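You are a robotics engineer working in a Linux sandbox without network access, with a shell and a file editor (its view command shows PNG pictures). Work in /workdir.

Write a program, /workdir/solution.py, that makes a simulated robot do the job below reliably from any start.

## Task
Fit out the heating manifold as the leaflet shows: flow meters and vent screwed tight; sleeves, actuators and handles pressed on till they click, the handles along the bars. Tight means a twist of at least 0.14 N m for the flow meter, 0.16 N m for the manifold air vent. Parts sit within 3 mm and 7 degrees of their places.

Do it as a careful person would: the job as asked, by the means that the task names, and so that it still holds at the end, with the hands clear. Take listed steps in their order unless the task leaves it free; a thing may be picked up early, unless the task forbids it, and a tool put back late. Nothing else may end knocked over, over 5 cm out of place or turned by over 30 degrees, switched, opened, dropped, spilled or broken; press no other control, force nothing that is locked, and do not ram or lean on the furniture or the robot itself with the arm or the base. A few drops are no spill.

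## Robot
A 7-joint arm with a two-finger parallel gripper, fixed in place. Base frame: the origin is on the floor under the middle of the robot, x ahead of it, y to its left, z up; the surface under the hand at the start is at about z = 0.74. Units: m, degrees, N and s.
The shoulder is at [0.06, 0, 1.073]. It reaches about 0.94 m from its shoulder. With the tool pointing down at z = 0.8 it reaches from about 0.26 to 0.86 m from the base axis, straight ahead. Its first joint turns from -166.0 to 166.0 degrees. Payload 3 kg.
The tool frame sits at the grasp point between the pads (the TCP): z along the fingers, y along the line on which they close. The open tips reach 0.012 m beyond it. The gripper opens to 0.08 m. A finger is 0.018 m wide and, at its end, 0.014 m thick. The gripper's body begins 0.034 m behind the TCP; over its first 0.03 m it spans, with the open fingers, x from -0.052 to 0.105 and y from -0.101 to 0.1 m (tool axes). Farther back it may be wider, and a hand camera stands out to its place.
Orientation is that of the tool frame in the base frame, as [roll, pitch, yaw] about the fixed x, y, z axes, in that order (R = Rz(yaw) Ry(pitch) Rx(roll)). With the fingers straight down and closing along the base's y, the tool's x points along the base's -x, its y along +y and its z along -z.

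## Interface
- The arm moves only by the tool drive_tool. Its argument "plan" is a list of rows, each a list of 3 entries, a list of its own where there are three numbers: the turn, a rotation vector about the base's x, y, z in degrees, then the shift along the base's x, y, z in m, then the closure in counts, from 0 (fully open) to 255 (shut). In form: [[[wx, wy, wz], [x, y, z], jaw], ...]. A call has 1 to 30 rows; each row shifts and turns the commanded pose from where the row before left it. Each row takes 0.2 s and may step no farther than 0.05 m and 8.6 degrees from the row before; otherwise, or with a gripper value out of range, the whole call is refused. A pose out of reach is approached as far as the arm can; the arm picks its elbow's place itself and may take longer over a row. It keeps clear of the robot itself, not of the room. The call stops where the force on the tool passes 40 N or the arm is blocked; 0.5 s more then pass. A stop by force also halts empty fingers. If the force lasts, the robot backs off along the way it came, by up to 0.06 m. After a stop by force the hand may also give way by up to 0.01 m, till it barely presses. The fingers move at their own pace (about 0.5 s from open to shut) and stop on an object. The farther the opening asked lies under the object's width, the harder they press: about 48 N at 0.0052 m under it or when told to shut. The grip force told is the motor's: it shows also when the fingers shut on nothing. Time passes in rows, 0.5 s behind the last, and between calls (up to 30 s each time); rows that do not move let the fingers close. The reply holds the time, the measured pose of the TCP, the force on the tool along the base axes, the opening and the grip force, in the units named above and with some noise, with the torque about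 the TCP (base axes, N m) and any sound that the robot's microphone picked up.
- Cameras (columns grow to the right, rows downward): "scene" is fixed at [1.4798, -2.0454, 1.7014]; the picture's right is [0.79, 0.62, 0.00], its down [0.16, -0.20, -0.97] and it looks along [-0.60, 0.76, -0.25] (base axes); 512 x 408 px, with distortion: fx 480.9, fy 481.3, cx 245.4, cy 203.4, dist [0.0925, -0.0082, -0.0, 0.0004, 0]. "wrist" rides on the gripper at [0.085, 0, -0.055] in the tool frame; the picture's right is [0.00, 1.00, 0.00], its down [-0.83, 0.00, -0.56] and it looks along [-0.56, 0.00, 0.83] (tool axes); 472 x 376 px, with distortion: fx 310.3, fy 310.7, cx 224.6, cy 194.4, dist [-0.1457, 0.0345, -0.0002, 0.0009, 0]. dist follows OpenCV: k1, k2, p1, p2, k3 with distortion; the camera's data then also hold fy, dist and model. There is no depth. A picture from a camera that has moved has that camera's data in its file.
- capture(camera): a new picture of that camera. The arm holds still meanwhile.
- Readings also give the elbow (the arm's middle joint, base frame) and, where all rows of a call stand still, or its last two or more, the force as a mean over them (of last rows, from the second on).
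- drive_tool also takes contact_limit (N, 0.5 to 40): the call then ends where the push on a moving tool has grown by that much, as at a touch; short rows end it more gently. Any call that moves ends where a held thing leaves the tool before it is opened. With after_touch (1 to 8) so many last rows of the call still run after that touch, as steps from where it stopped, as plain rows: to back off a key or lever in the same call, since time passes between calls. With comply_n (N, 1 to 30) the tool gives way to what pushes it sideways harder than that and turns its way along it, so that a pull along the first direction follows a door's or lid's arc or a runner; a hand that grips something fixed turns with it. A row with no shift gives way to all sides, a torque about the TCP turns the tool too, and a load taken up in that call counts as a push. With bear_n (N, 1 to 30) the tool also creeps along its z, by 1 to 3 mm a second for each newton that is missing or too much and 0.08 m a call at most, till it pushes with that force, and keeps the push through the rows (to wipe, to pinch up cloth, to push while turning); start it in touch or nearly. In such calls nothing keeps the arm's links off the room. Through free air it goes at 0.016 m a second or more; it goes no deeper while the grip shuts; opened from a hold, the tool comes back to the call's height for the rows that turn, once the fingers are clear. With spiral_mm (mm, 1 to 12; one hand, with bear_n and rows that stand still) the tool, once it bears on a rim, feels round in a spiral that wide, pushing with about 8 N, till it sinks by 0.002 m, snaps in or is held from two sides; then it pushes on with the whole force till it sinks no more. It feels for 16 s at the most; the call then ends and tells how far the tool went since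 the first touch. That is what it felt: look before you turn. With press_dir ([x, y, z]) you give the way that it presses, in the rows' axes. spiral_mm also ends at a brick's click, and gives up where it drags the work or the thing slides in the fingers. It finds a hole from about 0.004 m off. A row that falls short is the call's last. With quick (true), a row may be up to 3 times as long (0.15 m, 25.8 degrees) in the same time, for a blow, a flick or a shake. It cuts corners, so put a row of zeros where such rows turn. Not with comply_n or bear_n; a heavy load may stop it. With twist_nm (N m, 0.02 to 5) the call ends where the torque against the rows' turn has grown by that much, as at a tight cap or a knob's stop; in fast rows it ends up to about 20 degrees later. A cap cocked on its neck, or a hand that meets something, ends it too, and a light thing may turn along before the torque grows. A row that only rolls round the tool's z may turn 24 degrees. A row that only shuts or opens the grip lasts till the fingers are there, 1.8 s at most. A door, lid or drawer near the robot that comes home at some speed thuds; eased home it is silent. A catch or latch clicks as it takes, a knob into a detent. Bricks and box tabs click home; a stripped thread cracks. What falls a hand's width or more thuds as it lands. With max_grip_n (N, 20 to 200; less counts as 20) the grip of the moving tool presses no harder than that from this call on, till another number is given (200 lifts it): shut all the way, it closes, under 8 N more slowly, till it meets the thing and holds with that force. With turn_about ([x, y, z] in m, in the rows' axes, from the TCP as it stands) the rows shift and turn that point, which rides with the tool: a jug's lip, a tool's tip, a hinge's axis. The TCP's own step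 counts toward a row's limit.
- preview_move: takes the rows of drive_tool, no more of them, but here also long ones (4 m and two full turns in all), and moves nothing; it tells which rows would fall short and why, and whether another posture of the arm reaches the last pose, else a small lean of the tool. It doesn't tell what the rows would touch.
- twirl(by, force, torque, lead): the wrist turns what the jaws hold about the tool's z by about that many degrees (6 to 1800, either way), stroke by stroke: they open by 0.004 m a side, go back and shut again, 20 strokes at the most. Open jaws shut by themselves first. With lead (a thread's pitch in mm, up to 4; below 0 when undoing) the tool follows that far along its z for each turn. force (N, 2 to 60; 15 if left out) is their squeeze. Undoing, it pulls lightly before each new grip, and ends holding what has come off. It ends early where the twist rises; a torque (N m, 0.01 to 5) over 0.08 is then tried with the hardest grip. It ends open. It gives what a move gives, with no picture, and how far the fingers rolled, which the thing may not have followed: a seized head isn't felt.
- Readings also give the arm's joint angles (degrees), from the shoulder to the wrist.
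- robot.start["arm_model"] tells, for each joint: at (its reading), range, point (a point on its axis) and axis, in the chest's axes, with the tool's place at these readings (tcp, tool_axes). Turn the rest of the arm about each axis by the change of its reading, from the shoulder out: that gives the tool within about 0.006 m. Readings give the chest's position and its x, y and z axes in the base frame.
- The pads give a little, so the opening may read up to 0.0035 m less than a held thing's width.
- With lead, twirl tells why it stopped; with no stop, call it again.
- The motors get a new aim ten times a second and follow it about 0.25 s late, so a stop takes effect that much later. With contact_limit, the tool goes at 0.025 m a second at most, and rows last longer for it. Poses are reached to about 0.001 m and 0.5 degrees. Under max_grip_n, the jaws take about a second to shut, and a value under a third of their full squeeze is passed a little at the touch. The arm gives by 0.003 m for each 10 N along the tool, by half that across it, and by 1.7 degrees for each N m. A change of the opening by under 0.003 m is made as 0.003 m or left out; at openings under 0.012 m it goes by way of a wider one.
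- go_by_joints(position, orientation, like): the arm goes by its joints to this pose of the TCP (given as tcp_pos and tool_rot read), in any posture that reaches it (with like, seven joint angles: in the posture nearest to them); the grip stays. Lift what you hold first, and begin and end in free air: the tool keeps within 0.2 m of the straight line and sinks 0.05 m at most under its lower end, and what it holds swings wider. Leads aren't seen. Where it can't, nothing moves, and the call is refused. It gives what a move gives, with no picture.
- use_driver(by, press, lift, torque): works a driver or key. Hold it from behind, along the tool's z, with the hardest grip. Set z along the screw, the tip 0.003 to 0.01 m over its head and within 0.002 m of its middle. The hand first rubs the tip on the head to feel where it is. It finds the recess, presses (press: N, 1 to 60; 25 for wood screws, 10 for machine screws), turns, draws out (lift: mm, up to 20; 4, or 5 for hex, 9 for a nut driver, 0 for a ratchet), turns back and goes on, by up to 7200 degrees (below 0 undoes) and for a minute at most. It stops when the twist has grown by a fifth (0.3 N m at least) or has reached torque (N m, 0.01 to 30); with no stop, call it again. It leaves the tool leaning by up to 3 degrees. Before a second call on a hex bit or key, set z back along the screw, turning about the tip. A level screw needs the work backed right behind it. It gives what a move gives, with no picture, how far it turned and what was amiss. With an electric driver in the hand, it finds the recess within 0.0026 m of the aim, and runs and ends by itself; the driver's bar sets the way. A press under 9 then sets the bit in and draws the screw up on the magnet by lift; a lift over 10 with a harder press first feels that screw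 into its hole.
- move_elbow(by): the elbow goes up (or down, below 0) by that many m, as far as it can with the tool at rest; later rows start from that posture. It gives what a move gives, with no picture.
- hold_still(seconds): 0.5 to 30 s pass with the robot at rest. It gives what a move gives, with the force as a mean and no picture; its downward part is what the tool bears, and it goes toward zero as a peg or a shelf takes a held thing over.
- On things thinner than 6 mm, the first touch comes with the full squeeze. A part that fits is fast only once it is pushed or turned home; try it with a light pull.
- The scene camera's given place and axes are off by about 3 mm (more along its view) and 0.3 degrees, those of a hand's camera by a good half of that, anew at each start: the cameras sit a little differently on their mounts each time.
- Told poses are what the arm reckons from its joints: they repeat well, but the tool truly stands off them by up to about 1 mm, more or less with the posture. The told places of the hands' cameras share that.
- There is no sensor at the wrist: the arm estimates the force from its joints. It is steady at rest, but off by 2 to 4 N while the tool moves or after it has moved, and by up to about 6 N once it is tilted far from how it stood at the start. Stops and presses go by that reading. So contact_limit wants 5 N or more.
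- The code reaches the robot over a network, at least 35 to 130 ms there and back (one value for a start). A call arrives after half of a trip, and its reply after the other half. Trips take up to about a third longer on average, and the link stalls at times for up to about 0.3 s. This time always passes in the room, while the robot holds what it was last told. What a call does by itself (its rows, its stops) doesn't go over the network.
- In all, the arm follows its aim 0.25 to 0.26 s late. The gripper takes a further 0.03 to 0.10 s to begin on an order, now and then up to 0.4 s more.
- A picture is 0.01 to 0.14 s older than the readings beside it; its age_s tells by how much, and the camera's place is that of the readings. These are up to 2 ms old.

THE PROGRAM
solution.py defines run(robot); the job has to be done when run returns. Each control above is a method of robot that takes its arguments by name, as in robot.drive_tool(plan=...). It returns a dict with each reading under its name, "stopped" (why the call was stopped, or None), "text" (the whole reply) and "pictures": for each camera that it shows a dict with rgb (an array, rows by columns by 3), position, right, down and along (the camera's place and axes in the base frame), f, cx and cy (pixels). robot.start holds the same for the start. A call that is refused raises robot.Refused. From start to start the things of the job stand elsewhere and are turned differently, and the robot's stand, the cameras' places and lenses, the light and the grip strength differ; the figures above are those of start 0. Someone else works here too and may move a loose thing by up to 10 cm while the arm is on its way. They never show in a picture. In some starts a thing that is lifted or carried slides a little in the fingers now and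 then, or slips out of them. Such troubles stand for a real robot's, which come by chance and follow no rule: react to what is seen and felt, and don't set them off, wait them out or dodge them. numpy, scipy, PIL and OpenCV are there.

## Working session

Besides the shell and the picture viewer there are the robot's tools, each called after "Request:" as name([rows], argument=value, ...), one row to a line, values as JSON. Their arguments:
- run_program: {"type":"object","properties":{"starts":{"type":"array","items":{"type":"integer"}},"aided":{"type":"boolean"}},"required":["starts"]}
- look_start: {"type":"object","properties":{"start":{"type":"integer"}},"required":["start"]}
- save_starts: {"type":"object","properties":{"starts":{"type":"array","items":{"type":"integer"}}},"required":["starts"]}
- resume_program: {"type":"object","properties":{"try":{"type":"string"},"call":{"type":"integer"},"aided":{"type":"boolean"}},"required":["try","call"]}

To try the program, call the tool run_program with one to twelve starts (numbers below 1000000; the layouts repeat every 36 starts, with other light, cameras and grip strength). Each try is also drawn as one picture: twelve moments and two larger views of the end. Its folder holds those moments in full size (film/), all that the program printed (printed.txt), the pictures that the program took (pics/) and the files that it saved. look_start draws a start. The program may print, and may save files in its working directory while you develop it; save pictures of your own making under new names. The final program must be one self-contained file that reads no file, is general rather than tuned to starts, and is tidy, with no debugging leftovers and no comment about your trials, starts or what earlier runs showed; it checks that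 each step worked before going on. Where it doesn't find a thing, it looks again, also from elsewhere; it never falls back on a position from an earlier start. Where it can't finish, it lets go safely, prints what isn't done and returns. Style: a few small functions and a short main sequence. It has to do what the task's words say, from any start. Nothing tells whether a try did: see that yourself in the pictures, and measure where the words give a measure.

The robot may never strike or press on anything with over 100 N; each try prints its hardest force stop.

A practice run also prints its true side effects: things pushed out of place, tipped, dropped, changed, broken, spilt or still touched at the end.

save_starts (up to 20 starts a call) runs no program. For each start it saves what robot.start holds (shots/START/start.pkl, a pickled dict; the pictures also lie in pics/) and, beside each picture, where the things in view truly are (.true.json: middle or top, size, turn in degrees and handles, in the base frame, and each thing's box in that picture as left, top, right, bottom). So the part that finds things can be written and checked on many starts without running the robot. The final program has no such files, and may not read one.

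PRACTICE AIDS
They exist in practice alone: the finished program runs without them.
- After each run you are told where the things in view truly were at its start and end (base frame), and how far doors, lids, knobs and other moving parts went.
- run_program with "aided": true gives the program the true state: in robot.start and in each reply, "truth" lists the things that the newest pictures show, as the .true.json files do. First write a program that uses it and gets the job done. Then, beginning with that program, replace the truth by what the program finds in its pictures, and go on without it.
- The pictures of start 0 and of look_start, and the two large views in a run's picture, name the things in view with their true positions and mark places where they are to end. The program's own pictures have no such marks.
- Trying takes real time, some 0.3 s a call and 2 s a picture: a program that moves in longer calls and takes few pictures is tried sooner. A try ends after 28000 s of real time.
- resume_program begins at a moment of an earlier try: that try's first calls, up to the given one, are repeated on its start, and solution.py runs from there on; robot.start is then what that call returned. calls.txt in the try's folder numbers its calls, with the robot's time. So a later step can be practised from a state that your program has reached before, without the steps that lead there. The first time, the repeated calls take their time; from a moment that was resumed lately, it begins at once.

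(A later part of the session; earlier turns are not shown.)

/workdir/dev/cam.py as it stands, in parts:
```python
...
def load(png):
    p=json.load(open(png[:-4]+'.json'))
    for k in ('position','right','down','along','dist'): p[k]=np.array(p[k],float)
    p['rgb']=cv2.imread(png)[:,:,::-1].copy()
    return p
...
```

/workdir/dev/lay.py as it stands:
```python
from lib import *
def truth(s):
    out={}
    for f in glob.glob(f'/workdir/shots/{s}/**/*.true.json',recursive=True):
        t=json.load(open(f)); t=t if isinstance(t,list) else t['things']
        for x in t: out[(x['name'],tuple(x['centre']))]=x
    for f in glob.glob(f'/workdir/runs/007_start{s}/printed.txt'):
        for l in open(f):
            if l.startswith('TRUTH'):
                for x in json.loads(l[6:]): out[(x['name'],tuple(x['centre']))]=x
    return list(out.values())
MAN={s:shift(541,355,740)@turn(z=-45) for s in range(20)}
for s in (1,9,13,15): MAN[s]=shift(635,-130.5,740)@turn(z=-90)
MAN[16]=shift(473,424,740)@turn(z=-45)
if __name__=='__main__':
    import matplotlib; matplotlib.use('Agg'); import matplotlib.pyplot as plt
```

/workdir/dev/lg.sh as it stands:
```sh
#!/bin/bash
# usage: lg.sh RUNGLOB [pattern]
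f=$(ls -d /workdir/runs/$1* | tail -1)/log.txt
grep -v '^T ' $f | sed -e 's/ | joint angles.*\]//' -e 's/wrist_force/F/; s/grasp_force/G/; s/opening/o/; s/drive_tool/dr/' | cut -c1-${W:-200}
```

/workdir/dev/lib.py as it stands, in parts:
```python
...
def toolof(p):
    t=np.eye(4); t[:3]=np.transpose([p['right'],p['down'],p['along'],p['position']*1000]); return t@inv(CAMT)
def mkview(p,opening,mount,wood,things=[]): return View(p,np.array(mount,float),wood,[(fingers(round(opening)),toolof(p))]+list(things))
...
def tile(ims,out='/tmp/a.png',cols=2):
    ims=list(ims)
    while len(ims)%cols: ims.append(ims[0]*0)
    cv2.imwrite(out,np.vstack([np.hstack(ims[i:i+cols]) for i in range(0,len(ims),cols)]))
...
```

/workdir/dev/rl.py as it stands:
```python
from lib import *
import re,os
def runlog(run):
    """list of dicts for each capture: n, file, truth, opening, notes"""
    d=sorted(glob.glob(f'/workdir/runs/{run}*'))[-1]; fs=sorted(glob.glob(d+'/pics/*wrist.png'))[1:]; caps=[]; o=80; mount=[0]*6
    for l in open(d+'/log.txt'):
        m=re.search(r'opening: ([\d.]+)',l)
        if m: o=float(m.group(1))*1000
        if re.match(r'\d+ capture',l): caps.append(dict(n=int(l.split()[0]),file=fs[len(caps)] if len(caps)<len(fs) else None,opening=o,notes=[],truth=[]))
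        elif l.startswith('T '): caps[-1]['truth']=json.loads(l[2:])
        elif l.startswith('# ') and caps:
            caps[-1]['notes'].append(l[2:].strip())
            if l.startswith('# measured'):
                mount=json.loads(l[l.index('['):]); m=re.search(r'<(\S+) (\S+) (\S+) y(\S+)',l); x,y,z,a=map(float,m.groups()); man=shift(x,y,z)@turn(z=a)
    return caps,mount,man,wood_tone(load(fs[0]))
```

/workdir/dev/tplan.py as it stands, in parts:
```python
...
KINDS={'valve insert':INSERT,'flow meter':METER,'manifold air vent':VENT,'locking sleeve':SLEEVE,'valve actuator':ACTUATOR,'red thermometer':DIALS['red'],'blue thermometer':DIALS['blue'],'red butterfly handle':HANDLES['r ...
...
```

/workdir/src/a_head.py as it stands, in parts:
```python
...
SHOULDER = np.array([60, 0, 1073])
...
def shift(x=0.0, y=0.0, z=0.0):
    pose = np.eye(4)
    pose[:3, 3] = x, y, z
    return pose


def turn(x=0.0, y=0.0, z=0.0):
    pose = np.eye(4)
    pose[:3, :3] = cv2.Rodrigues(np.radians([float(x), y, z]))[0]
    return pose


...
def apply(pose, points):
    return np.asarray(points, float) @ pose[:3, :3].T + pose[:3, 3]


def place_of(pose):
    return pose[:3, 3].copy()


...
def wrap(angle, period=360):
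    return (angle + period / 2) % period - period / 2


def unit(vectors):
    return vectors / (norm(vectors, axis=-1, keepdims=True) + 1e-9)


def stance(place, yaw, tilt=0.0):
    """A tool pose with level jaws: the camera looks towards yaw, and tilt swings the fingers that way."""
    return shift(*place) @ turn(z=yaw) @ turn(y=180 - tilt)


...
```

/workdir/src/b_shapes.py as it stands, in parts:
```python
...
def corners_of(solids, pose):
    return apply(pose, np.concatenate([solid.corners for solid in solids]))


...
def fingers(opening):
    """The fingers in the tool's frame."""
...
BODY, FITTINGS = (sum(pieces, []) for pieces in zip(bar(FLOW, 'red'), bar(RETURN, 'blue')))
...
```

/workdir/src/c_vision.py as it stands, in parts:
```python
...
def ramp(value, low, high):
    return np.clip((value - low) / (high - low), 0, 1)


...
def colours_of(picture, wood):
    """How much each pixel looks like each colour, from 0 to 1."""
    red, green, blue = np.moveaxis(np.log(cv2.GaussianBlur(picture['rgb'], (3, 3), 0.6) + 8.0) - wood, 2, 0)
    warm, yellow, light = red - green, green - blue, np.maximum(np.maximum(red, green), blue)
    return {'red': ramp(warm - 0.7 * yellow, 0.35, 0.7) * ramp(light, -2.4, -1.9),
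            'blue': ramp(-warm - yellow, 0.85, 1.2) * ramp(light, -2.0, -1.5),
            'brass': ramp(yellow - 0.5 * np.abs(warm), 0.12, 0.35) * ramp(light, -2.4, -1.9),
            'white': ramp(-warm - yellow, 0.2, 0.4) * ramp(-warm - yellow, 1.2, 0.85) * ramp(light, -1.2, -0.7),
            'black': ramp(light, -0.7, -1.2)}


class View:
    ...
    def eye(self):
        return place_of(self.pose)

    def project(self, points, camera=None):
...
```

```bash
cd /workdir && cat > dev/slides.py <<'E'
from lay import *
import re
def pose_of(l):
    p=json.loads(re.search(r'p=(\[.*?\])',l).group(1)); r=json.loads(re.search(r'r=(\[.*?\])',l).group(1))
    t=shift(*p); t[:3,:3]=Rotation.from_euler('xyz',r,degrees=True).as_matrix(); return t
for d in sorted(glob.glob(f'/workdir/runs/{sys.argv[1]}*')):
    out=[]; T=[]; held=None; last={}
    for l in open(d+'/log.txt'):
        if l.startswith('T '):
            T=json.loads(l[2:])
        elif ' p=[' in l:
            tool=pose_of(l)
            if 'max_grip_n' in l:
                t=min(T,key=lambda t:norm(np.array(t['centre'])*1000-place_of(tool))); held=(t['name'],apply(inv(tool),np.array(t['centre'])*1000),int(l.split()[0]))
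            if 'left the tool' in l: out.append('LEFT@%s:%s z%.0f'%(l.split()[0],held[0].split()[-1][:4],tool[2,3]))
        elif l.startswith('# held') and held:
            ts=[t for t in T if t['name']==held[0]]
            if not ts: out.append(held[0].split()[-1][:4]+'?'); continue
            e=apply(tool,held[1]); t=min(ts,key=lambda t:norm(np.array(t['centre'])*1000-e)); dv=np.array(t['centre'])*1000-e
            out.append(held[0].split()[-1][:4]+('@%d%s t%d'%(held[2],np.round(tool[:3,:3].T@dv,0).astype(int).tolist(),t['tilt']) if norm(dv)>2.6 or t['tilt']>2 else ''))
    print(d.split('/')[-1],' '.join(out))
E
python3 dev/slides.py 011; python3 dev/slides.py 010; for s in 7 12; do echo == $s; W=200 dev/lg.sh 011_start$s | grep -B3 MISHAP | grep -v '^--' | grep -v capture | cut -c1-150 | head -24; done
```

```text
011_start10 inse inse inse actu actu@106[0, 2, -2] t1 actu actu actu ther ther hand hand
011_start11 inse inse actu actu actu actu@233[-2, -1, 1] t1 LEFT@246:actu z890 ther ther hand LEFT@325:hand z969
011_start12 inse inse inse actu actu ther ther hand
011_start2 inse inse actu actu actu ther ther hand hand hand
011_start3 inse inse actu actu actu actu ther ther hand hand
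011_start4 inse inse inse actu actu actu actu actu ther ther hand slee slee
011_start5 inse inse inse actu actu actu actu actu ther ther hand hand
011_start7 inse inse inse actu ther ther hand hand hand
010_start0 inse inse inse mete mete mete vent slee
== 7
# check 0.61 <0.2 0.4 0.2 y-0.3 l1.1>
# plan actuator 151.24 <865.9 301.5 775.1 y-10.0 l140> 40.00 59
103 dr {'plan': 25} t=161.0 p=[865.7, 302.0, 839.7] r=[-179.8, 39.8, 170.6] F: [0.9, 0.1, 0.2] | o: 0.0588 | G: 0.1 | the forearm leant on something, 
# MISHAP stopped in row 25: the arm was blocked; the commanded pose is now the measured one
123 dr {'plan': 26} t=199.6 p=[866.4, 300.5, 841.6] r=[-179.7, 40.3, 170.0] F: [0.6, -0.2, -0.3] | o: 0.0588 | G: 0.1
# recognise actuator 0.00 0.17 <863.4 296.9 740.1 y7.6 l0.0> | err [-1.6, -4.1, 0.5] yaw -47.0 tilt 0
# MISHAP the actuator is no longer there
144 dr {'plan': 26} t=238.5 p=[864.9, 300.8, 838.9] r=[179.8, 39.9, 170.0] F: [1.7, 0.1, -0.9] | o: 0.0588 | G: 0.2
# recognise actuator 0.00 0.16 <862.1 296.6 740.1 y-6.8 l0.0> | err [-2.9, -4.4, 0.5] yaw -47.0 tilt 0
# MISHAP the actuator is no longer there
165 dr {'plan': 26} t=277.0 p=[865.5, 302.5, 839.8] r=[-179.8, 40.2, 170.0] F: [0.2, -1.3, 0.3] | o: 0.0588 | G: 0.0
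# recognise actuator 0.00 0.16 <861.8 296.6 740.1 y-9.1 l0.0> | err [-3.2, -4.4, 0.5] yaw -47.0 tilt 0
# MISHAP the actuator is no longer there
184 dr {'plan': 26} t=314.6 p=[866.0, 300.7, 841.3] r=[179.6, 40.4, 169.6] F: [-0.3, 0.5, 0.3] | o: 0.0588 | G: 0.0
# recognise actuator 0.00 0.14 <862.7 296.2 740.1 y-8.9 l0.0> | err [-2.3, -4.8, 0.5] yaw -47.0 tilt 0
# MISHAP the actuator is no longer there
205 dr {'plan': 26} t=356.3 p=[865.5, 300.0, 839.8] r=[179.8, 39.8, 170.4] F: [0.7, 0.8, 1.3] | o: 0.0588 | G: 0.1
# recognise actuator 0.00 0.16 <861.9 296.0 740.1 y-8.5 l0.0> | err [-3.1, -5.0, 0.5] yaw -47.0 tilt 0
# MISHAP the actuator is no longer there
288 dr {'plan': 9} t=489.6 p=[390.1, 187.0, 819.5] r=[-179.9, 0.0, -44.6] F: [0.3, 0.4, -0.9] | o: 0.0377 | G: 0.0
# recognise red handle 0.00 0.05 <388.3 192.4 740.1 y-43.9 l0.0> | err [-50.7, 40.4, -0.0] yaw 137.0 tilt 0
# MISHAP the red handle is no longer there
== 12
93 dr {'plan': 2, 'contact_limit': 7} t=161.5 p=[618.6, 354.9, 855.9] r=[179.7, 4.3, -46.5] F: [-3.2, -1.2, 3.8] | o: 0.0407 | G: 38.2 | stopped in ro
# gap 4.60 <1.4 -0.5 -4.8 y-0.4 l1.8>
94 dr {'plan': 3, 'bear_n': 12, 'spiral_mm': 4, 'press_dir': [0, 0, -1]} t=171.1 p=[617.9, 354.7, 855.8] r=[-179.5, 4.2, -46.6] F: [-1.3, -0.7, 1.4] |
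# MISHAP the actuator does not go in
# before 0.31
# seat 0.52 <0.2 0.1 -0.2 y0.0 l0.0>
125 dr {'plan': 2} t=224.4 p=[618.4, 354.6, 902.2] r=[-179.7, -0.4, -40.6] F: [-0.9, 0.8, 1.6] | o: 0.0405 | G: 36.1 | heard: snap | stopped in row 2:
# MISHAP stopped in row 2: the force on the tool passed its limit at 40 N (the readings are from after the stop); the commanded pose is now the measur
145 dr {'plan': 17} t=259.9 p=[897.6, 291.9, 841.2] r=[180.0, -40.2, 20.2] F: [0.6, -2.3, 0.1] | o: 0.0591 | G: 0.0
# recognise actuator 0.00 0.03 <898.3 292.9 740.4 y0.2 l0.0> | err [-54.7, -39.1, -0.3] yaw -65.0 tilt 3
# MISHAP the actuator is no longer there
# scan actuator 0.30 <466.4 420.9 740.4 y-0.0 l0.0>
# scan actuator 0.28 <482.4 436.9 740.4 y-0.0 l0.0>
# MISHAP there is no room to take the actuator
# scan actuator 0.31 <465.0 420.4 740.4 y-0.0 l0.0>
# scan actuator 0.29 <481.0 436.4 740.4 y-0.0 l0.0>
# MISHAP there is no room to take the actuator
258 dr {'plan': 1} t=443.2 p=[724.1, 243.9, 798.5] r=[-179.8, 0.1, -41.6] F: [-2.4, -1.5, 3.0] | o: 0.0264 | G: 0.0
259 dr {'plan': 1} t=444.1 p=[724.7, 243.3, 798.2] r=[-179.9, 0.1, -41.4] F: [-1.0, 0.8, 1.9] | o: 0.0264 | G: 0.0
260 dr {'plan': 10, 'contact_limit': 7} t=446.9 p=[726.8, 243.5, 765.9] r=[-179.4, 0.0, -41.6] F: [-0.7, -0.2, 0.6] | o: 0.0264 | G: 0.0 | the forearm
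# MISHAP something is in the way of the red handle
# plan red handle 43.67 <724.5 243.3 755.4 y138.6 l180> 0.00 27
282 dr {'plan': 2} t=486.4 p=[724.5, 242.9, 795.3] r=[180.0, -0.1, -41.7] F: [-1.3, 0.7, 0.3] | o: 0.0272 | G: 0.0
283 dr {'plan': 10, 'contact_limit': 7} t=488.8 p=[725.8, 243.8, 767.5] r=[-179.7, -0.1, -41.2] F: [-1.4, -1.1, -0.1] | o: 0.0272 | G: 0.0 | the forea
```

```bash
cd /workdir && for s in 7 12 11 4 2 3 5 10; do grep -hE 'forearm|leant' runs/011_start$s/log.txt | cut -c1-420 | sed -e 's/wrist_force.*joint angles/J/' | head -3; done; grep -E '^(9[89]|10[0-5]) ' runs/011_start7/log.txt | sed -e 's/wrist_force.*joint angles/J/' | cut -c1-200; grep -E '^(25[5-9]|260) ' runs/011_start12/log.txt | sed -e 's/wrist_force.*joint angles/J/' | cut -c1-170;  python3 - <<'E'
import pickle
d=pickle.load(open('/workdir/shots/0/start.pkl','rb'))
print(d.keys()); 
m=d['arm_model']; print(m)
E
```

```text
103 drive_tool {'plan': 25} t=161.0 p=[865.7, 302.0, 839.7] r=[-179.8, 39.8, 170.6] J: [43.4, 71.2, -34.9, 62.8, 10.8, 20.9, 39.8] | the forearm leant on something, up to 14 N | stopped in row 25: the arm was blocked; the commanded pose is now the measured one
187 drive_tool {'plan': 1} t=315.8 p=[865.9, 300.6, 840.1] r=[179.9, 40.0, 169.9] J: [43.2, 70.8, -34.5, 63.1, 9.4, 20.7, 41.1] | the forearm leant on something, up to 5 N
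260 drive_tool {'plan': 10, 'contact_limit': 7} t=446.9 p=[726.8, 243.5, 765.9] r=[-179.4, 0.0, -41.6] J: [-127.1, -64.3, 136.6, 82.3, 50.7, 53.4, -143.4] | the forearm leant on something, up to 27 N | stopped in row 10: the arm was blocked; the commanded pose is now the measured one
283 drive_tool {'plan': 10, 'contact_limit': 7} t=488.8 p=[725.8, 243.8, 767.5] r=[-179.7, -0.1, -41.2] J: [-129.7, -61.7, 140.9, 82.9, 45.2, 51.5, -141.4] | the forearm leant on something, up to 18 N | stopped in row 9: the arm was blocked; the commanded pose is now the measured one
306 drive_tool {'plan': 11, 'contact_limit': 7} t=531.6 p=[724.7, 243.3, 767.1] r=[180.0, 0.0, -42.0] J: [-129.6, -61.8, 140.7, 82.9, 45.3, 51.9, -140.7] | the forearm leant on something, up to 12 N | stopped in row 10: the arm was blocked (forearm on something outside); the commanded pose is now the measured one
182 drive_tool {'plan': 11, 'contact_limit': 7} t=286.4 p=[895.7, 260.9, 776.7] r=[179.7, 40.6, -169.9] J: [23.1, 78.5, -10.2, 51.3, 4.6, 10.5, 10.1] | the forearm leant on something, up to 19 N
184 drive_tool {'plan': 1} t=287.5 p=[895.2, 260.6, 774.3] r=[179.6, 40.0, -170.1] J: [22.9, 78.7, -9.9, 51.0, 4.7, 11.2, 10.1] | the forearm leant on something, up to 20 N
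185 drive_tool {'plan': 5} t=289.2 p=[894.4, 261.4, 967.8] r=[179.6, 40.1, -170.0] J: [24.5, 53.7, -10.2, 67.6, 3.8, 19.5, 8.2] | the forearm leant on something, up to 11 N
98 drive_tool {'plan': 1} t=151.8 p=[616.5, 355.0, 855.5] r=[-179.7, -0.3, -40.3] J: [22.6, 35.3, 10.9, 102.0, -9.5, 43.2, -101.2]
99 drive_tool {'plan': 1} t=152.5 p=[616.7, 355.5, 864.1] r=[179.9, -0.1, -40.3] J: [22.4, 34.6, 11.3, 101.5, -9.2, 44.8, -101.5]
100 drive_tool {'plan': 1} t=153.3 p=[616.0, 355.1, 880.5] r=[-179.7, -0.3, -40.3] J: [22.2, 32.8, 11.6, 102.1, -9.0, 45.7, -101.5]
101 drive_tool {'plan': 2} t=154.2 p=[616.2, 354.7, 931.6] r=[-179.7, -0.3, -40.4] J: [21.3, 28.2, 12.7, 101.2, -7.9, 51.0, -102.2]
102 capture
103 drive_tool {'plan': 25} t=161.0 p=[865.7, 302.0, 839.7] r=[-179.8, 39.8, 170.6] J: [43.4, 71.2, -34.9, 62.8, 10.8, 20.9, 39.8] | the forearm leant on something, up to 14 N | stopped in row 25: the
104 capture
105 drive_tool {'plan': 1} t=161.8 p=[865.7, 302.0, 839.7] r=[-179.8, 39.8, 170.6] J: [43.4, 71.2, -34.9, 62.8, 10.8, 20.9, 39.8]
255 drive_tool {'plan': 15} t=440.9 p=[725.8, 244.0, 823.3] r=[-179.7, 0.1, -42.2] J: [-124.9, -58.6, 133.6, 84.7, 47.6, 57.4, -141.8]
256 capture
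257 drive_tool {'plan': 2} t=442.4 p=[724.3, 242.8, 798.9] r=[179.8, -0.3, -41.1] J: [-125.4, -60.9, 134.6, 84.3, 48.3, 55.7, -142.9]
258 drive_tool {'plan': 1} t=443.2 p=[724.1, 243.9, 798.5] r=[-179.8, 0.1, -41.6] J: [-125.6, -60.8, 134.9, 84.2, 48.7, 55.7, -142.7]
259 drive_tool {'plan': 1} t=444.1 p=[724.7, 243.3, 798.2] r=[-179.9, 0.1, -41.4] J: [-125.7, -60.9, 134.8, 84.0, 48.6, 55.9, -142.8]
260 drive_tool {'plan': 10, 'contact_limit': 7} t=446.9 p=[726.8, 243.5, 765.9] r=[-179.4, 0.0, -41.6] J: [-127.1, -64.3, 136.6, 82.3, 50.7, 53.4, -143.4] | the forearm l
dict_keys(['stopped', 'text', 'clock', 'tcp_pos', 'tool_rot', 'wrist_force', 'wrist_torque', 'opening', 'grasp_force', 'joint angles', 'elbow', 'chest position', 'chest axes', 'pictures', 'arm_model'])
{'at': [74.99, -23.32, 1.64, 148.04, 0.84, 55.26, 75.98], 'range': [[-164.0, 164.0], [-99.0, 99.0], [-164.0, 164.0], [6.0, 174.0], [-164.0, 164.0], [-33.0, 179.0], [-209.0, 119.0]], 'point': [[0.06, 0.0, 0.0], [0.06, 0.0, 0.0], [0.0276, -0.1208, 0.2902], [0.0449, -0.0471, 0.3228], [0.1313, 0.3051, 0.1719], [0.1313, 0.3051, 0.1719], [0.1525, 0.3906, 0.0649]], 'axis': [[0.0, 0.0, 1.0], [-0.9659, 0.259, 0.0], [-0.1025, -0.3824, 0.9183], [-0.9723, 0.2335, -0.0113], [0.1982, 0.7977, -0.5696], [-0.9704, 0.2417, 0.0007], [-0.0006, 0.0005, -1.0]], 'slides': [False, False, False, False, False, False, False], 'tcp': [0.1524, 0.3906, -0.0351], 'tool_axes': [[-1.0, -0.0006, 0.0006], [-0.0006, 1.0, 0.0005], [-0.0006, 0.0005, -1.0]]}
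```

```bash
cd /workdir && cat > dev/moves.py <<'E'
from lay import *
import re
# things whose true place changed between captures without being gripped
for d in sorted(glob.glob(f'/workdir/runs/{sys.argv[1]}*')):
    seen=[]; out=[]; grips=[]; n=0; p=None
    for l in open(d+'/log.txt'):
        if re.match(r'\d+ ',l): n=int(l.split()[0])
        if ' p=[' in l:
            p=np.array(json.loads(re.search(r'p=(\[.*?\])',l).group(1))); g=float(re.search(r'grasp_force: ([\d.-]+)',l).group(1))
            if g>10: grips.append(p)
        if l.startswith('T '):
            for t in json.loads(l[2:]):
                c=np.array(t['centre'])*1000
                if not any(s[0]==t['name'] and norm(s[1]-c)<5 for s in seen):
                    if n>20 and not any(norm(g-c)<45 for g in grips) and 'leaflet' not in t['name']: out.append('%s@%d%s t%d'%(t['name'].split()[-1][:5],n,c.round().astype(int).tolist(),t['tilt']))
                    seen.append((t['name'],c))
    print(d.split('/')[-1],' '.join(out))
E
python3 dev/moves.py 011; W=150 dev/lg.sh 011_start12 | grep -E '^(14[1-9]) '; W=150 dev/lg.sh 011_start7 | grep -E '^(28[2-9]) '; cat > dev/t.py <<'E'
from rl import *
ims=[]
for run,ns in (('011_start12',(144,146,147)),('011_start7',(124,289)),('011_start11',(247,251,326,330))):
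    caps,*_=runlog(run)
    for n in ns:
        c=min(caps,key=lambda c:abs(c['n']-n)); im=cv2.imread(c['file']); cv2.putText(im,f"{run[4:]} {c['n']}",(5,20),0,0.6,(0,255,0),2); ims.append(im)
tile(ims,cols=3)
E
python3 dev/t.py
```

```text
011_start10 
011_start11 sleev@247[555, 192, 755] t0 actua@247[513, 206, 769] t167 actua@251[508, 210, 767] t180
011_start12 actua@146[953, 332, 768] t3 actua@147[974, 347, 767] t0
011_start2 
011_start3 
011_start4 inser@58[535, 322, 750] t90
011_start5 
011_start7 handl@289[439, 152, 751] t0
141 dr {'plan': 16} t=252.3 p=[244.8, 442.2, 1068.4] r=[-179.9, -33.9, -45.2] F: [-0.7, -1.4, 1.7] | o: 0.08 | G: 0.0
142 capture
143 dr {'plan': 7} t=255.0 p=[415.9, 568.6, 1066.4] r=[-180.0, -34.4, -45.2] F: [-1.6, -2.7, 1.1] | o: 0.08 | G: 0.1
144 capture
145 dr {'plan': 17} t=259.9 p=[897.6, 291.9, 841.2] r=[180.0, -40.2, 20.2] F: [0.6, -2.3, 0.1] | o: 0.0591 | G: 0.0
146 capture
147 capture
148 dr {'plan': 1} t=261.4 p=[897.6, 291.8, 841.1] r=[180.0, -40.2, 20.2] F: [0.2, -2.2, 0.5] | mean force: [0.38, -2.16, 0.53] | o: 0.0699 | G: 0.1
149 dr {'plan': 3} t=262.6 p=[897.9, 292.6, 969.5] r=[-180.0, -40.0, 20.2] F: [-3.2, -3.1, 1.5] | o: 0.0699 | G: 0.0
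282 dr {'plan': 1} t=479.5 p=[378.3, 193.9, 770.3] r=[180.0, -48.2, -44.7] F: [0.2, -0.7, -0.8] | o: 0.0187 | G: 49.3
283 dr {'plan': 1} t=480.2 p=[379.4, 194.4, 770.2] r=[-180.0, -48.2, -45.3] F: [-0.1, -0.7, -0.5] | o: 0.0187 | G: 48.4
284 dr {'plan': 4, 'contact_limit': 7} t=482.0 p=[379.3, 194.2, 758.5] r=[-180.0, -48.2, -45.3] F: [-0.4, -0.1, 1.0] | o: 0.0187 | G: 49.5 | stopped i
285 dr {'plan': 1} t=482.9 p=[379.3, 194.2, 758.5] r=[-180.0, -48.2, -45.3] F: [-0.1, -0.3, 0.7] | mean force: [-0.28, -0.18, 0.81] | o: 0.0299 | G: 0
286 dr {'plan': 16} t=486.9 p=[378.9, 194.8, 820.1] r=[179.9, -0.2, -44.7] F: [1.3, 0.0, 0.1] | o: 0.0377 | G: 0.2
287 capture
288 dr {'plan': 9} t=489.6 p=[390.1, 187.0, 819.5] r=[-179.9, 0.0, -44.6] F: [0.3, 0.4, -0.9] | o: 0.0377 | G: 0.0
289 capture
```

View /tmp/a.png

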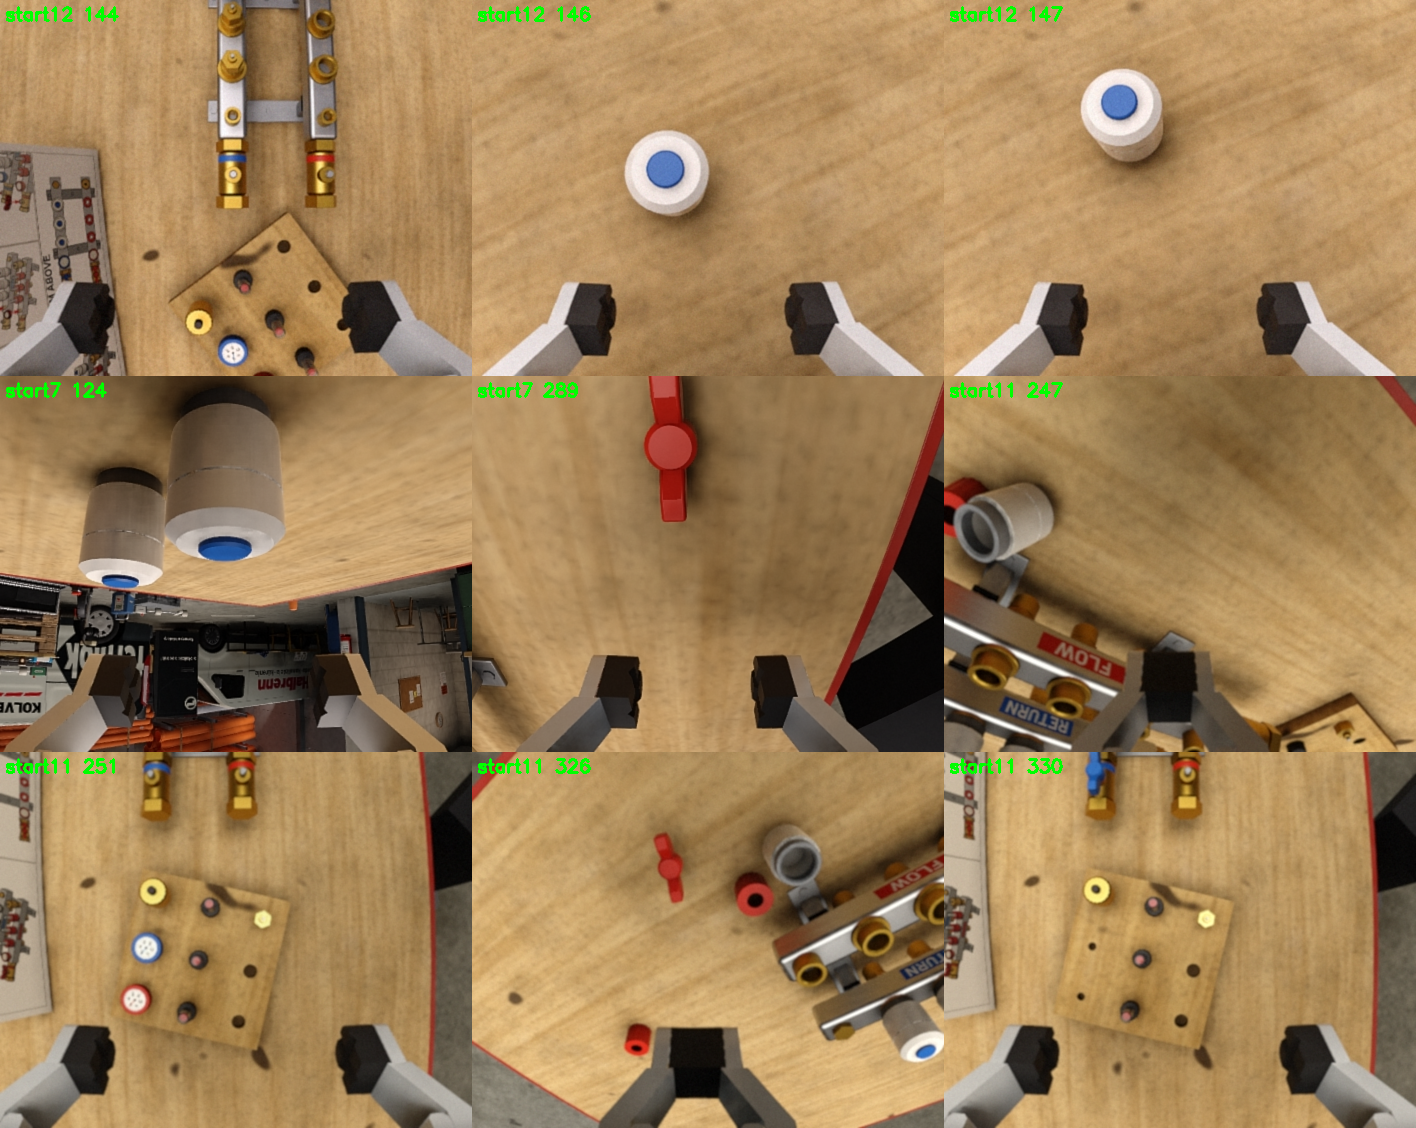

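```bash
cd /workdir && grep -h '# measured' runs/01[01]*/log.txt; for s in 5 10 12; do grep -h max_grip runs/011_start$s/log.txt | head -3 | grep -o 'opening: [0-9.]*' | tr '\n' ' '; echo; done
cat > dev/data.py <<'E'
from rl import *
from tplan import KINDS
RUNS=['010_start0']+['011_start%d'%s for s in (2,3,4,5,7,10,11,12)]
def parts_of(c):
    out=[]
    for t in c['truth']:
        if t['name'] in KINDS and t['tilt']<3:
            k=KINDS[t['name']]; z=corners_of(k.solids,np.eye(4))[:,2]; cz=t['centre'][2]*1000-(z.min()+z.max())/2
            lv=[l for l in (740,758,740+k.level) if abs(l-cz)<1.6]
            out.append((k,shift(t['centre'][0]*1000,t['centre'][1]*1000,lv[0] if lv else cz)@turn(z=t['yaw']),bool(lv)))
    return out
E
cat > dev/t.py <<'E'
from data import *
import matplotlib; matplotlib.use('Agg'); import matplotlib.pyplot as plt
S={}
for run in RUNS:
    caps,mount,man,wood=runlog(run)
    for c in caps[6::3]:
        p=load(c['file']); ps=parts_of(c); v=mkview(p,c['opening'],mount,wood)
        tone=np.log(cv2.GaussianBlur(p['rgb'],(3,3),0.6)+8.0)-wood
        lab=np.zeros(tone.shape[:2],np.uint8); names=['bg']
        pcs=[(s,pose,k.name) for k,pose,_ in ps for s in k.solids]+[(s,man,'man') for s in BODY+FITTINGS]+[(s,toolof(p),'man') for s in fingers(round(c['opening']))]
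        pcs.sort(key=lambda q:-norm(apply(q[1],q[0].corners).mean(0)-v.eye))
        for s,pose,n in pcs:
            key=n if n=='man' else n.split()[-1]+':'+s.colour
            if key not in names: names.append(key)
            cv2.fillConvexPoly(lab,cv2.convexHull(np.int32(v.project(apply(pose,s.corners)))),names.index(key))
        g=np.array([[x,y,0] for x in range(-330,450,4) for y in range(-300,100,4)]); px=np.int32(v.project(apply(man,g))); ok=(px>0).all(1)&(px<[471,375]).all(1)&(apply(inv(v.pose)@man,g)[:,2]>60)
        px=px[ok]; far=cv2.dilate(lab,np.ones((15,15)))[px[:,1],px[:,0]]==0; px=px[far][::20]
        S.setdefault('bench',[]).append(tone[px[:,1],px[:,0]])
        for i,n in enumerate(names):
            if n not in('bg','man'):
                m=cv2.erode(np.uint8(lab==i),np.ones((4,4)))>0; a=tone[m]
                if len(a): S.setdefault(n,[]).append(a[np.random.randint(0,len(a),40)])
keys=['bench','insert:brass','vent:brass','meter:black','meter:clear','actuator:plain','actuator:white','actuator:black','actuator:blue','sleeve:red','handle:red','handle:blue']
fig,ax=plt.subplots(3,4,figsize=(16,11))
for a,k in zip(ax.flat,keys):
    d=np.concatenate(S[k]); d=d[np.random.permutation(len(d))[:4000]]
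    a.scatter(d[:,0]-d[:,1],d[:,1]-d[:,2],c=d.max(1),s=3,vmin=-2,vmax=0.7,cmap='jet'); a.set_title(k); a.set_xlim(-1.3,2); a.set_ylim(-1.3,1.7); a.grid()
plt.tight_layout(); plt.savefig('/tmp/a.png',dpi=85)
E
python3 dev/t.py
```

```text
# measured <540.6 357.3 739.8 y-44.9 l0.0> [0.86, -0.5, -0.44, -0.14, 0.08, -0.03]
# measured <540.4 357.3 739.8 y-44.9 l0.0> [-1.23, 1.45, -1.95, 0.01, 0.02, -0.12]
# measured <541.1 356.2 738.3 y-45.3 l0.0> [0.58, 0.77, -1.73, 0.09, -0.14, 0.34]
# measured <541.6 357.2 740.4 y-45.1 l0.0> [-1.14, -1.14, 0.85, 0.01, 0.11, 0.21]
# measured <541.3 357.3 738.8 y-45.2 l0.0> [-2.25, -0.96, 4.74, -0.45, -0.07, 0.09]
# measured <541.1 357.3 740.0 y-45.3 l0.0> [0.45, -1.12, -1.57, -0.09, -0.11, 0.2]
# measured <540.5 356.7 739.4 y-45.0 l0.0> [1.8, 0.31, 4.18, 0.1, 0.1, -0.14]
# measured <541.1 357.3 739.8 y-45.2 l0.0> [0.73, 1.71, 1.2, 0.19, -0.1, -0.01]
# measured <541.3 357.3 740.1 y-44.9 l0.0> [0.27, 0.15, -0.09, -0.05, -0.02, 0.14]
opening: 0.0194 opening: 0.0197 opening: 0.0224 
opening: 0.0194 opening: 0.0197 opening: 0.0224 
opening: 0.0196 opening: 0.0198 opening: 0.0222 Traceback (most recent call last):
  File "/workdir/dev/t.py", line 2, in <module>
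    import matplotlib; matplotlib.use('Agg'); import matplotlib.pyplot as plt
    ^^^^^^^^^^^^^^^^^
ModuleNotFoundError: No module named 'matplotlib'
```

View /tmp/a.png

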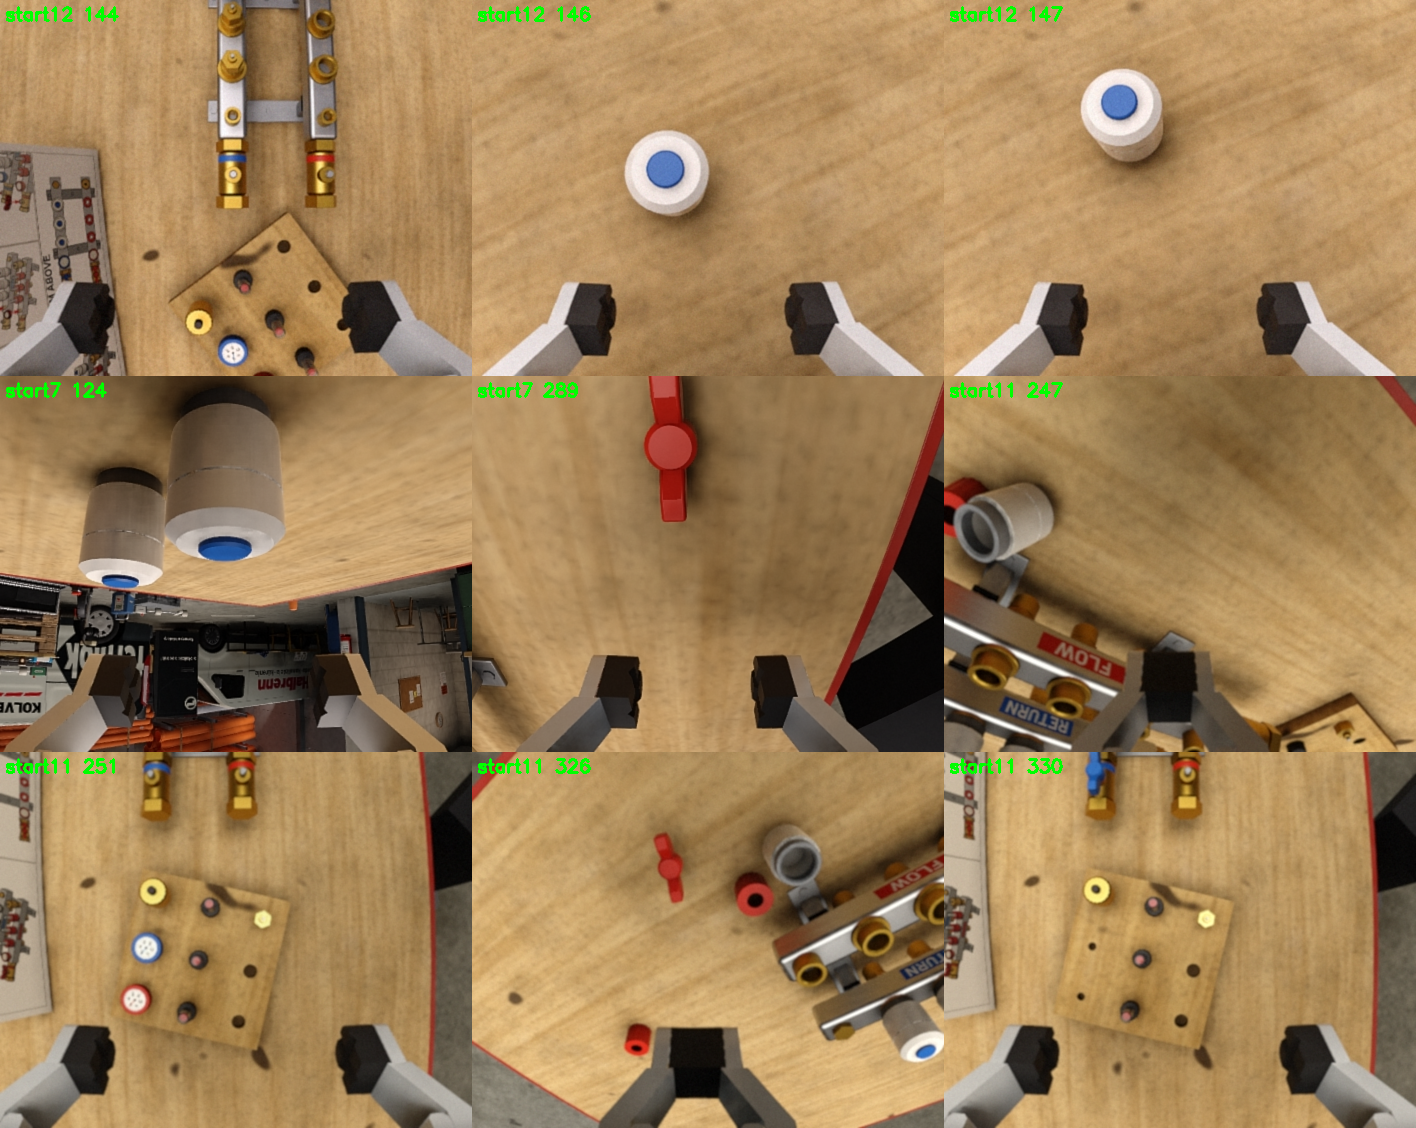

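```bash
cd /workdir && python3 - <<'E'
s=open('dev/t.py').read()
s=s.replace("import matplotlib; matplotlib.use('Agg'); import matplotlib.pyplot as plt\n","")
s=s[:s.index('fig,ax')]+'''
import pickle; pickle.dump({k:np.concatenate(v) for k,v in S.items()},open('/tmp/col.pkl','wb'))
ims=[]
for k in keys:
    d=np.concatenate(S[k]); d=d[np.random.permutation(len(d))[:5000]]; im=np.full((330,350,3),255,np.uint8)
    for g in np.arange(-1,2,0.5):
        cv2.line(im,(int(130+g*110),0),(int(130+g*110),330),(200,200,200) if g else (0,0,0)); cv2.line(im,(0,int(190-g*110)),(350,int(190-g*110)),(200,200,200) if g else (0,0,0))
    col=cv2.applyColorMap(np.uint8(np.clip((d.max(1)+2)/2.7,0,1)*255)[:,None],cv2.COLORMAP_JET)[:,0]
    for q,c in zip(d,col): cv2.circle(im,(int(130+(q[0]-q[1])*110),int(190-(q[1]-q[2])*110)),1,tuple(map(int,c)),-1)
    cv2.putText(im,k,(5,15),0,0.55,(0,0,0),1); ims.append(im)
tile(ims,cols=4)
'''
open('dev/t.py','w').write(s)
E
python3 dev/t.py
```

```text
(no output)
```

View /tmp/a.png

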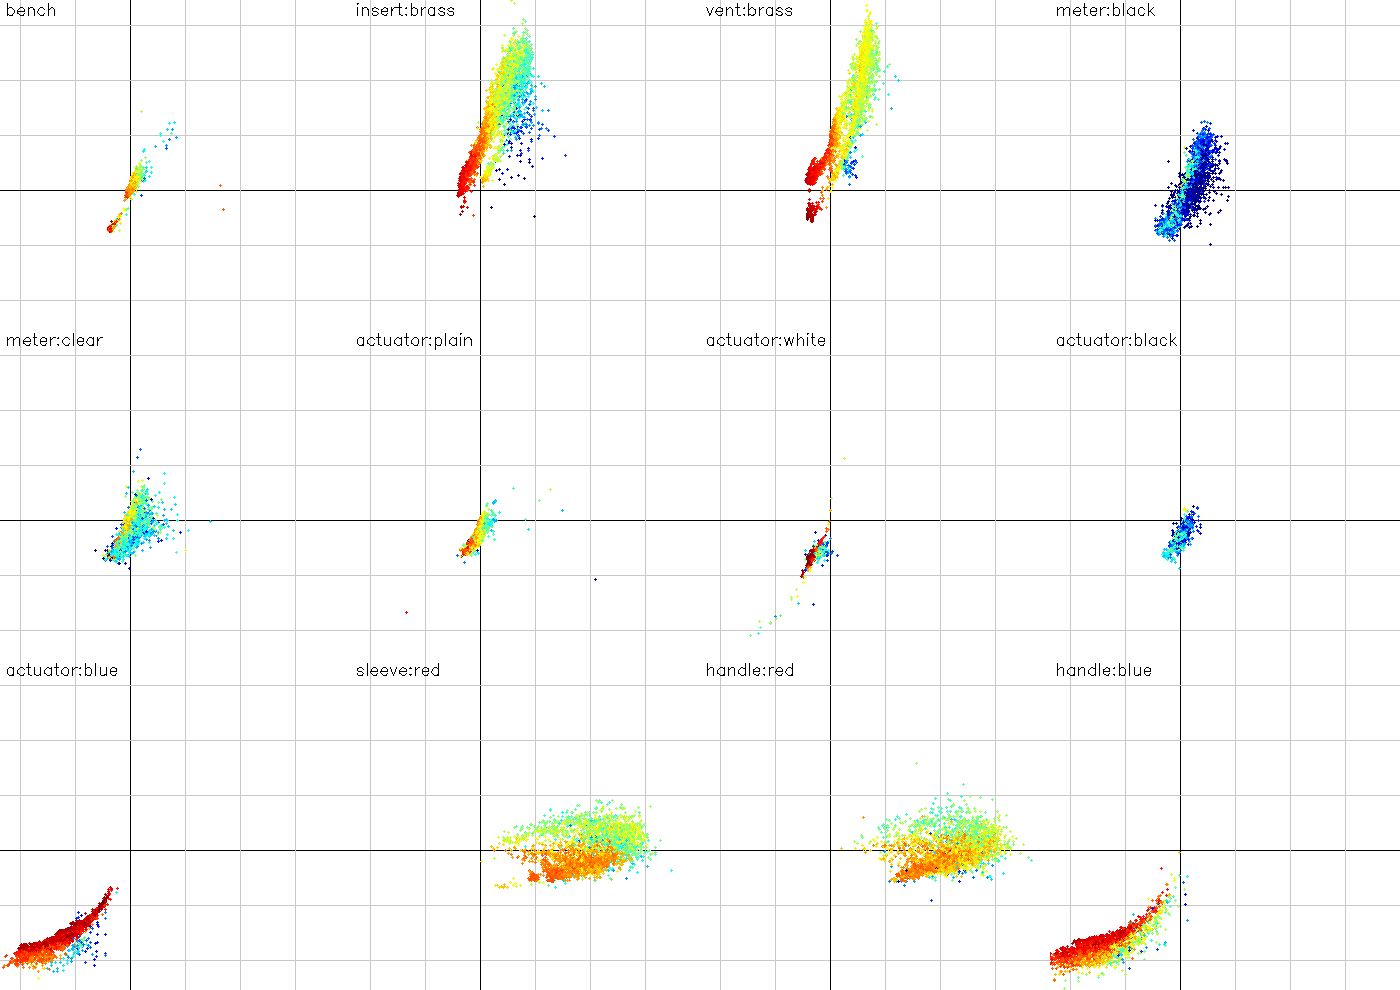

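```bash
cd /workdir && python3 - <<'E'
p='src/c_vision.py'; s=open(p).read()
s=s.replace('''            'brass': ramp(yellow - 0.5 * np.abs(warm), 0.12, 0.35) * ramp(light, -2.4, -1.9),
''','''            'brass': ramp(brassy, 0.1, 0.28) * ramp(yellow - warm, -0.15, 0) * ramp(light, -1.9, -1.4),
''').replace('''    return {'red': ramp(warm''','''    brassy = yellow - 1.6 * np.clip(warm, -0.2, 0.15)
    return {'red': ramp(warm''')
open(p,'w').write(s)
E
cat > dev/ik.py <<'E'


UPPER_ARM, FOREARM, HAND = (82.5, 316), (-82.5, 384), (88, 207)     # across and along each link


def posture(tool):
    """(joint angles, the wrist's pose) with the elbow at its highest, or None if the tool is out of reach."""
    spin = np.radians(np.arange(-110, 111))
    side = unit(np.cross((0, 0, 1), place_of(tool) - SHOULDER))
    side = unit(side - tool[:3, 2] * (side @ tool[:3, 2]))
    hinges = np.outer(np.cos(spin), side) + np.outer(np.sin(spin), np.cross(tool[:3, 2], side))
    wrists = apply(tool, (0, 0, -HAND[1])) + HAND[0] * np.cross(hinges, tool[:3, 2]) - SHOULDER
    reach, upper, fore = norm(wrists, axis=1), norm(UPPER_ARM), norm(FOREARM)
    heading, drop = np.arctan2(wrists[:, 1], wrists[:, 0]), np.arccos(wrists[:, 2] / reach)
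    lean, pitch = [drop + way * np.arccos(np.clip((a * a + reach ** 2 - b * b) / (2 * a * reach), -1, 1)) - np.arctan2(*link)
                   for way, a, b, link in ((-1, upper, fore, UPPER_ARM), (1, fore, upper, FOREARM))]
    axes = np.c_[np.sin(pitch) * np.cos(heading), np.sin(pitch) * np.sin(heading), np.cos(pitch)]
    skew = np.abs((axes * hinges).sum(axis=1))
    k = np.argmin(skew + 0.004 * np.abs(spin))
    wrist = np.eye(4)
    wrist[:3] = np.transpose([np.cross(hinges[k], axes[k]), hinges[k], axes[k], wrists[k] + SHOULDER])
    roll = inv(turn(z=np.degrees(heading[k])) @ turn(y=np.degrees(pitch[k]))) @ wrist
    hand = inv(wrist) @ tool
    joints = np.degrees([heading[k], lean[k], 0, pitch[k] - lean[k], np.arctan2(roll[1, 0], roll[0, 0]),
                         np.arctan2(hand[0, 2], hand[2, 2]), np.arctan2(hand[1, 0], hand[1, 1])])
    joints[6] = wrap(joints[6] + 45) - 45
    if skew[k] < 0.02 and 260 < reach[k] < 714 and -25 < joints[5] < 165 and abs(joints[6] + 45) < 150:
        return joints, wrist
E
cat > dev/t.py <<'E'
from lay import *
import re
exec(open('dev/ik.py').read())
def fk(j):
    T=shift(*SHOULDER)@turn(z=j[0])@turn(y=j[1])@turn(z=j[2])@shift(82.5,0,316)@turn(y=j[3])@shift(-82.5,0,384)@turn(z=j[4]); return T,T@turn(y=j[5])@shift(-88,0,207)@turn(z=j[6])
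for yaw,tilt,p in [(0,0,(600,100,800)),(180+19,-45,(900,290,784)),(19,45,(900,290,784)),(100,-50,(400,200,760)),(135,40,(400,200,770)),(-60,0,(200,550,780)),(190,-50,(910,200,784))]:
    t=stance(p,yaw,tilt); r=posture(t)
    if r: w,tt=fk(r[0]); print(r[0],norm(tt-t),norm(w-r[1]))
    else: print(None)
t0=time.time(); [posture(t) for _ in range(200)]; print((time.time()-t0)/200)
man=shift(541,357,740)@turn(z=-45)
for J,obs in (([43.4,71.2,-34.9,62.8,10.8,20.9,39.8],[(617,355,874),(617,355,850)]),([23.1,78.5,-10.2,51.3,4.6,10.5,10.1],[(617,355,874),(578,394,874),(657,314,822),(584,241,832),(670,301,816)]),([-127.1,-64.3,136.6,82.3,50.7,53.4,-143.4],[(617,355,926)])):
    w,tt=fk(J); print('tcp',place_of(tt),'wrist',place_of(w),'y5',w[:3,1]); print(apply(inv(w),obs))
E
python3 dev/t.py
```

```text
[ 10.49  27.35   0.   126.61  -0.    26.05  10.49] 3.529396353081307e-08 1.414213573025543e-09
[  19.06   82.11    0.     45.1     0.      7.79 -179.96] 0.1539970592327576 0.000709587778166981
[19.06 82.11  0.   45.1   0.    7.79  0.04] 0.15399705923275764 0.0007095877781670755
[ 45.02  30.82   0.   132.52 -45.91  60.68 -15.68] 0.6369173714964897 0.0035760938432862982
[  19.48   24.13    0.    139.66   50.57   48.83 -160.56] 0.6633916889387911 0.003275862165465794
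None
[   9.18   78.66    0.     51.93  -42.62   -0.86 -137.91] 0.23449809998676646 0.0011401994278760162
0.000226287841796875
tcp [865.76 301.52 839.12] wrist [674.61 276.99 955.11] y5 [-0.36  0.84 -0.41]
[[ 41.49 119.38   2.92]
 [ 59.05 129.27  15.96]]
tcp [896.49 261.82 777.54] wrist [701.91 210.15 877.86] y5 [-0.31  0.94 -0.11]
[[ 11.29 163.46 -36.89]
 [ 22.79 212.33 -59.71]
 [ 39.82 118.22  19.01]
 [ 94.36  70.67 -55.3 ]
 [ 40.61 102.6   30.39]]
tcp [726.98 243.02 765.5 ] wrist [637.76 249.1  971.89] y5 [0.09 1.   0.01]
[[ 55.38 103.31   3.49]]
```

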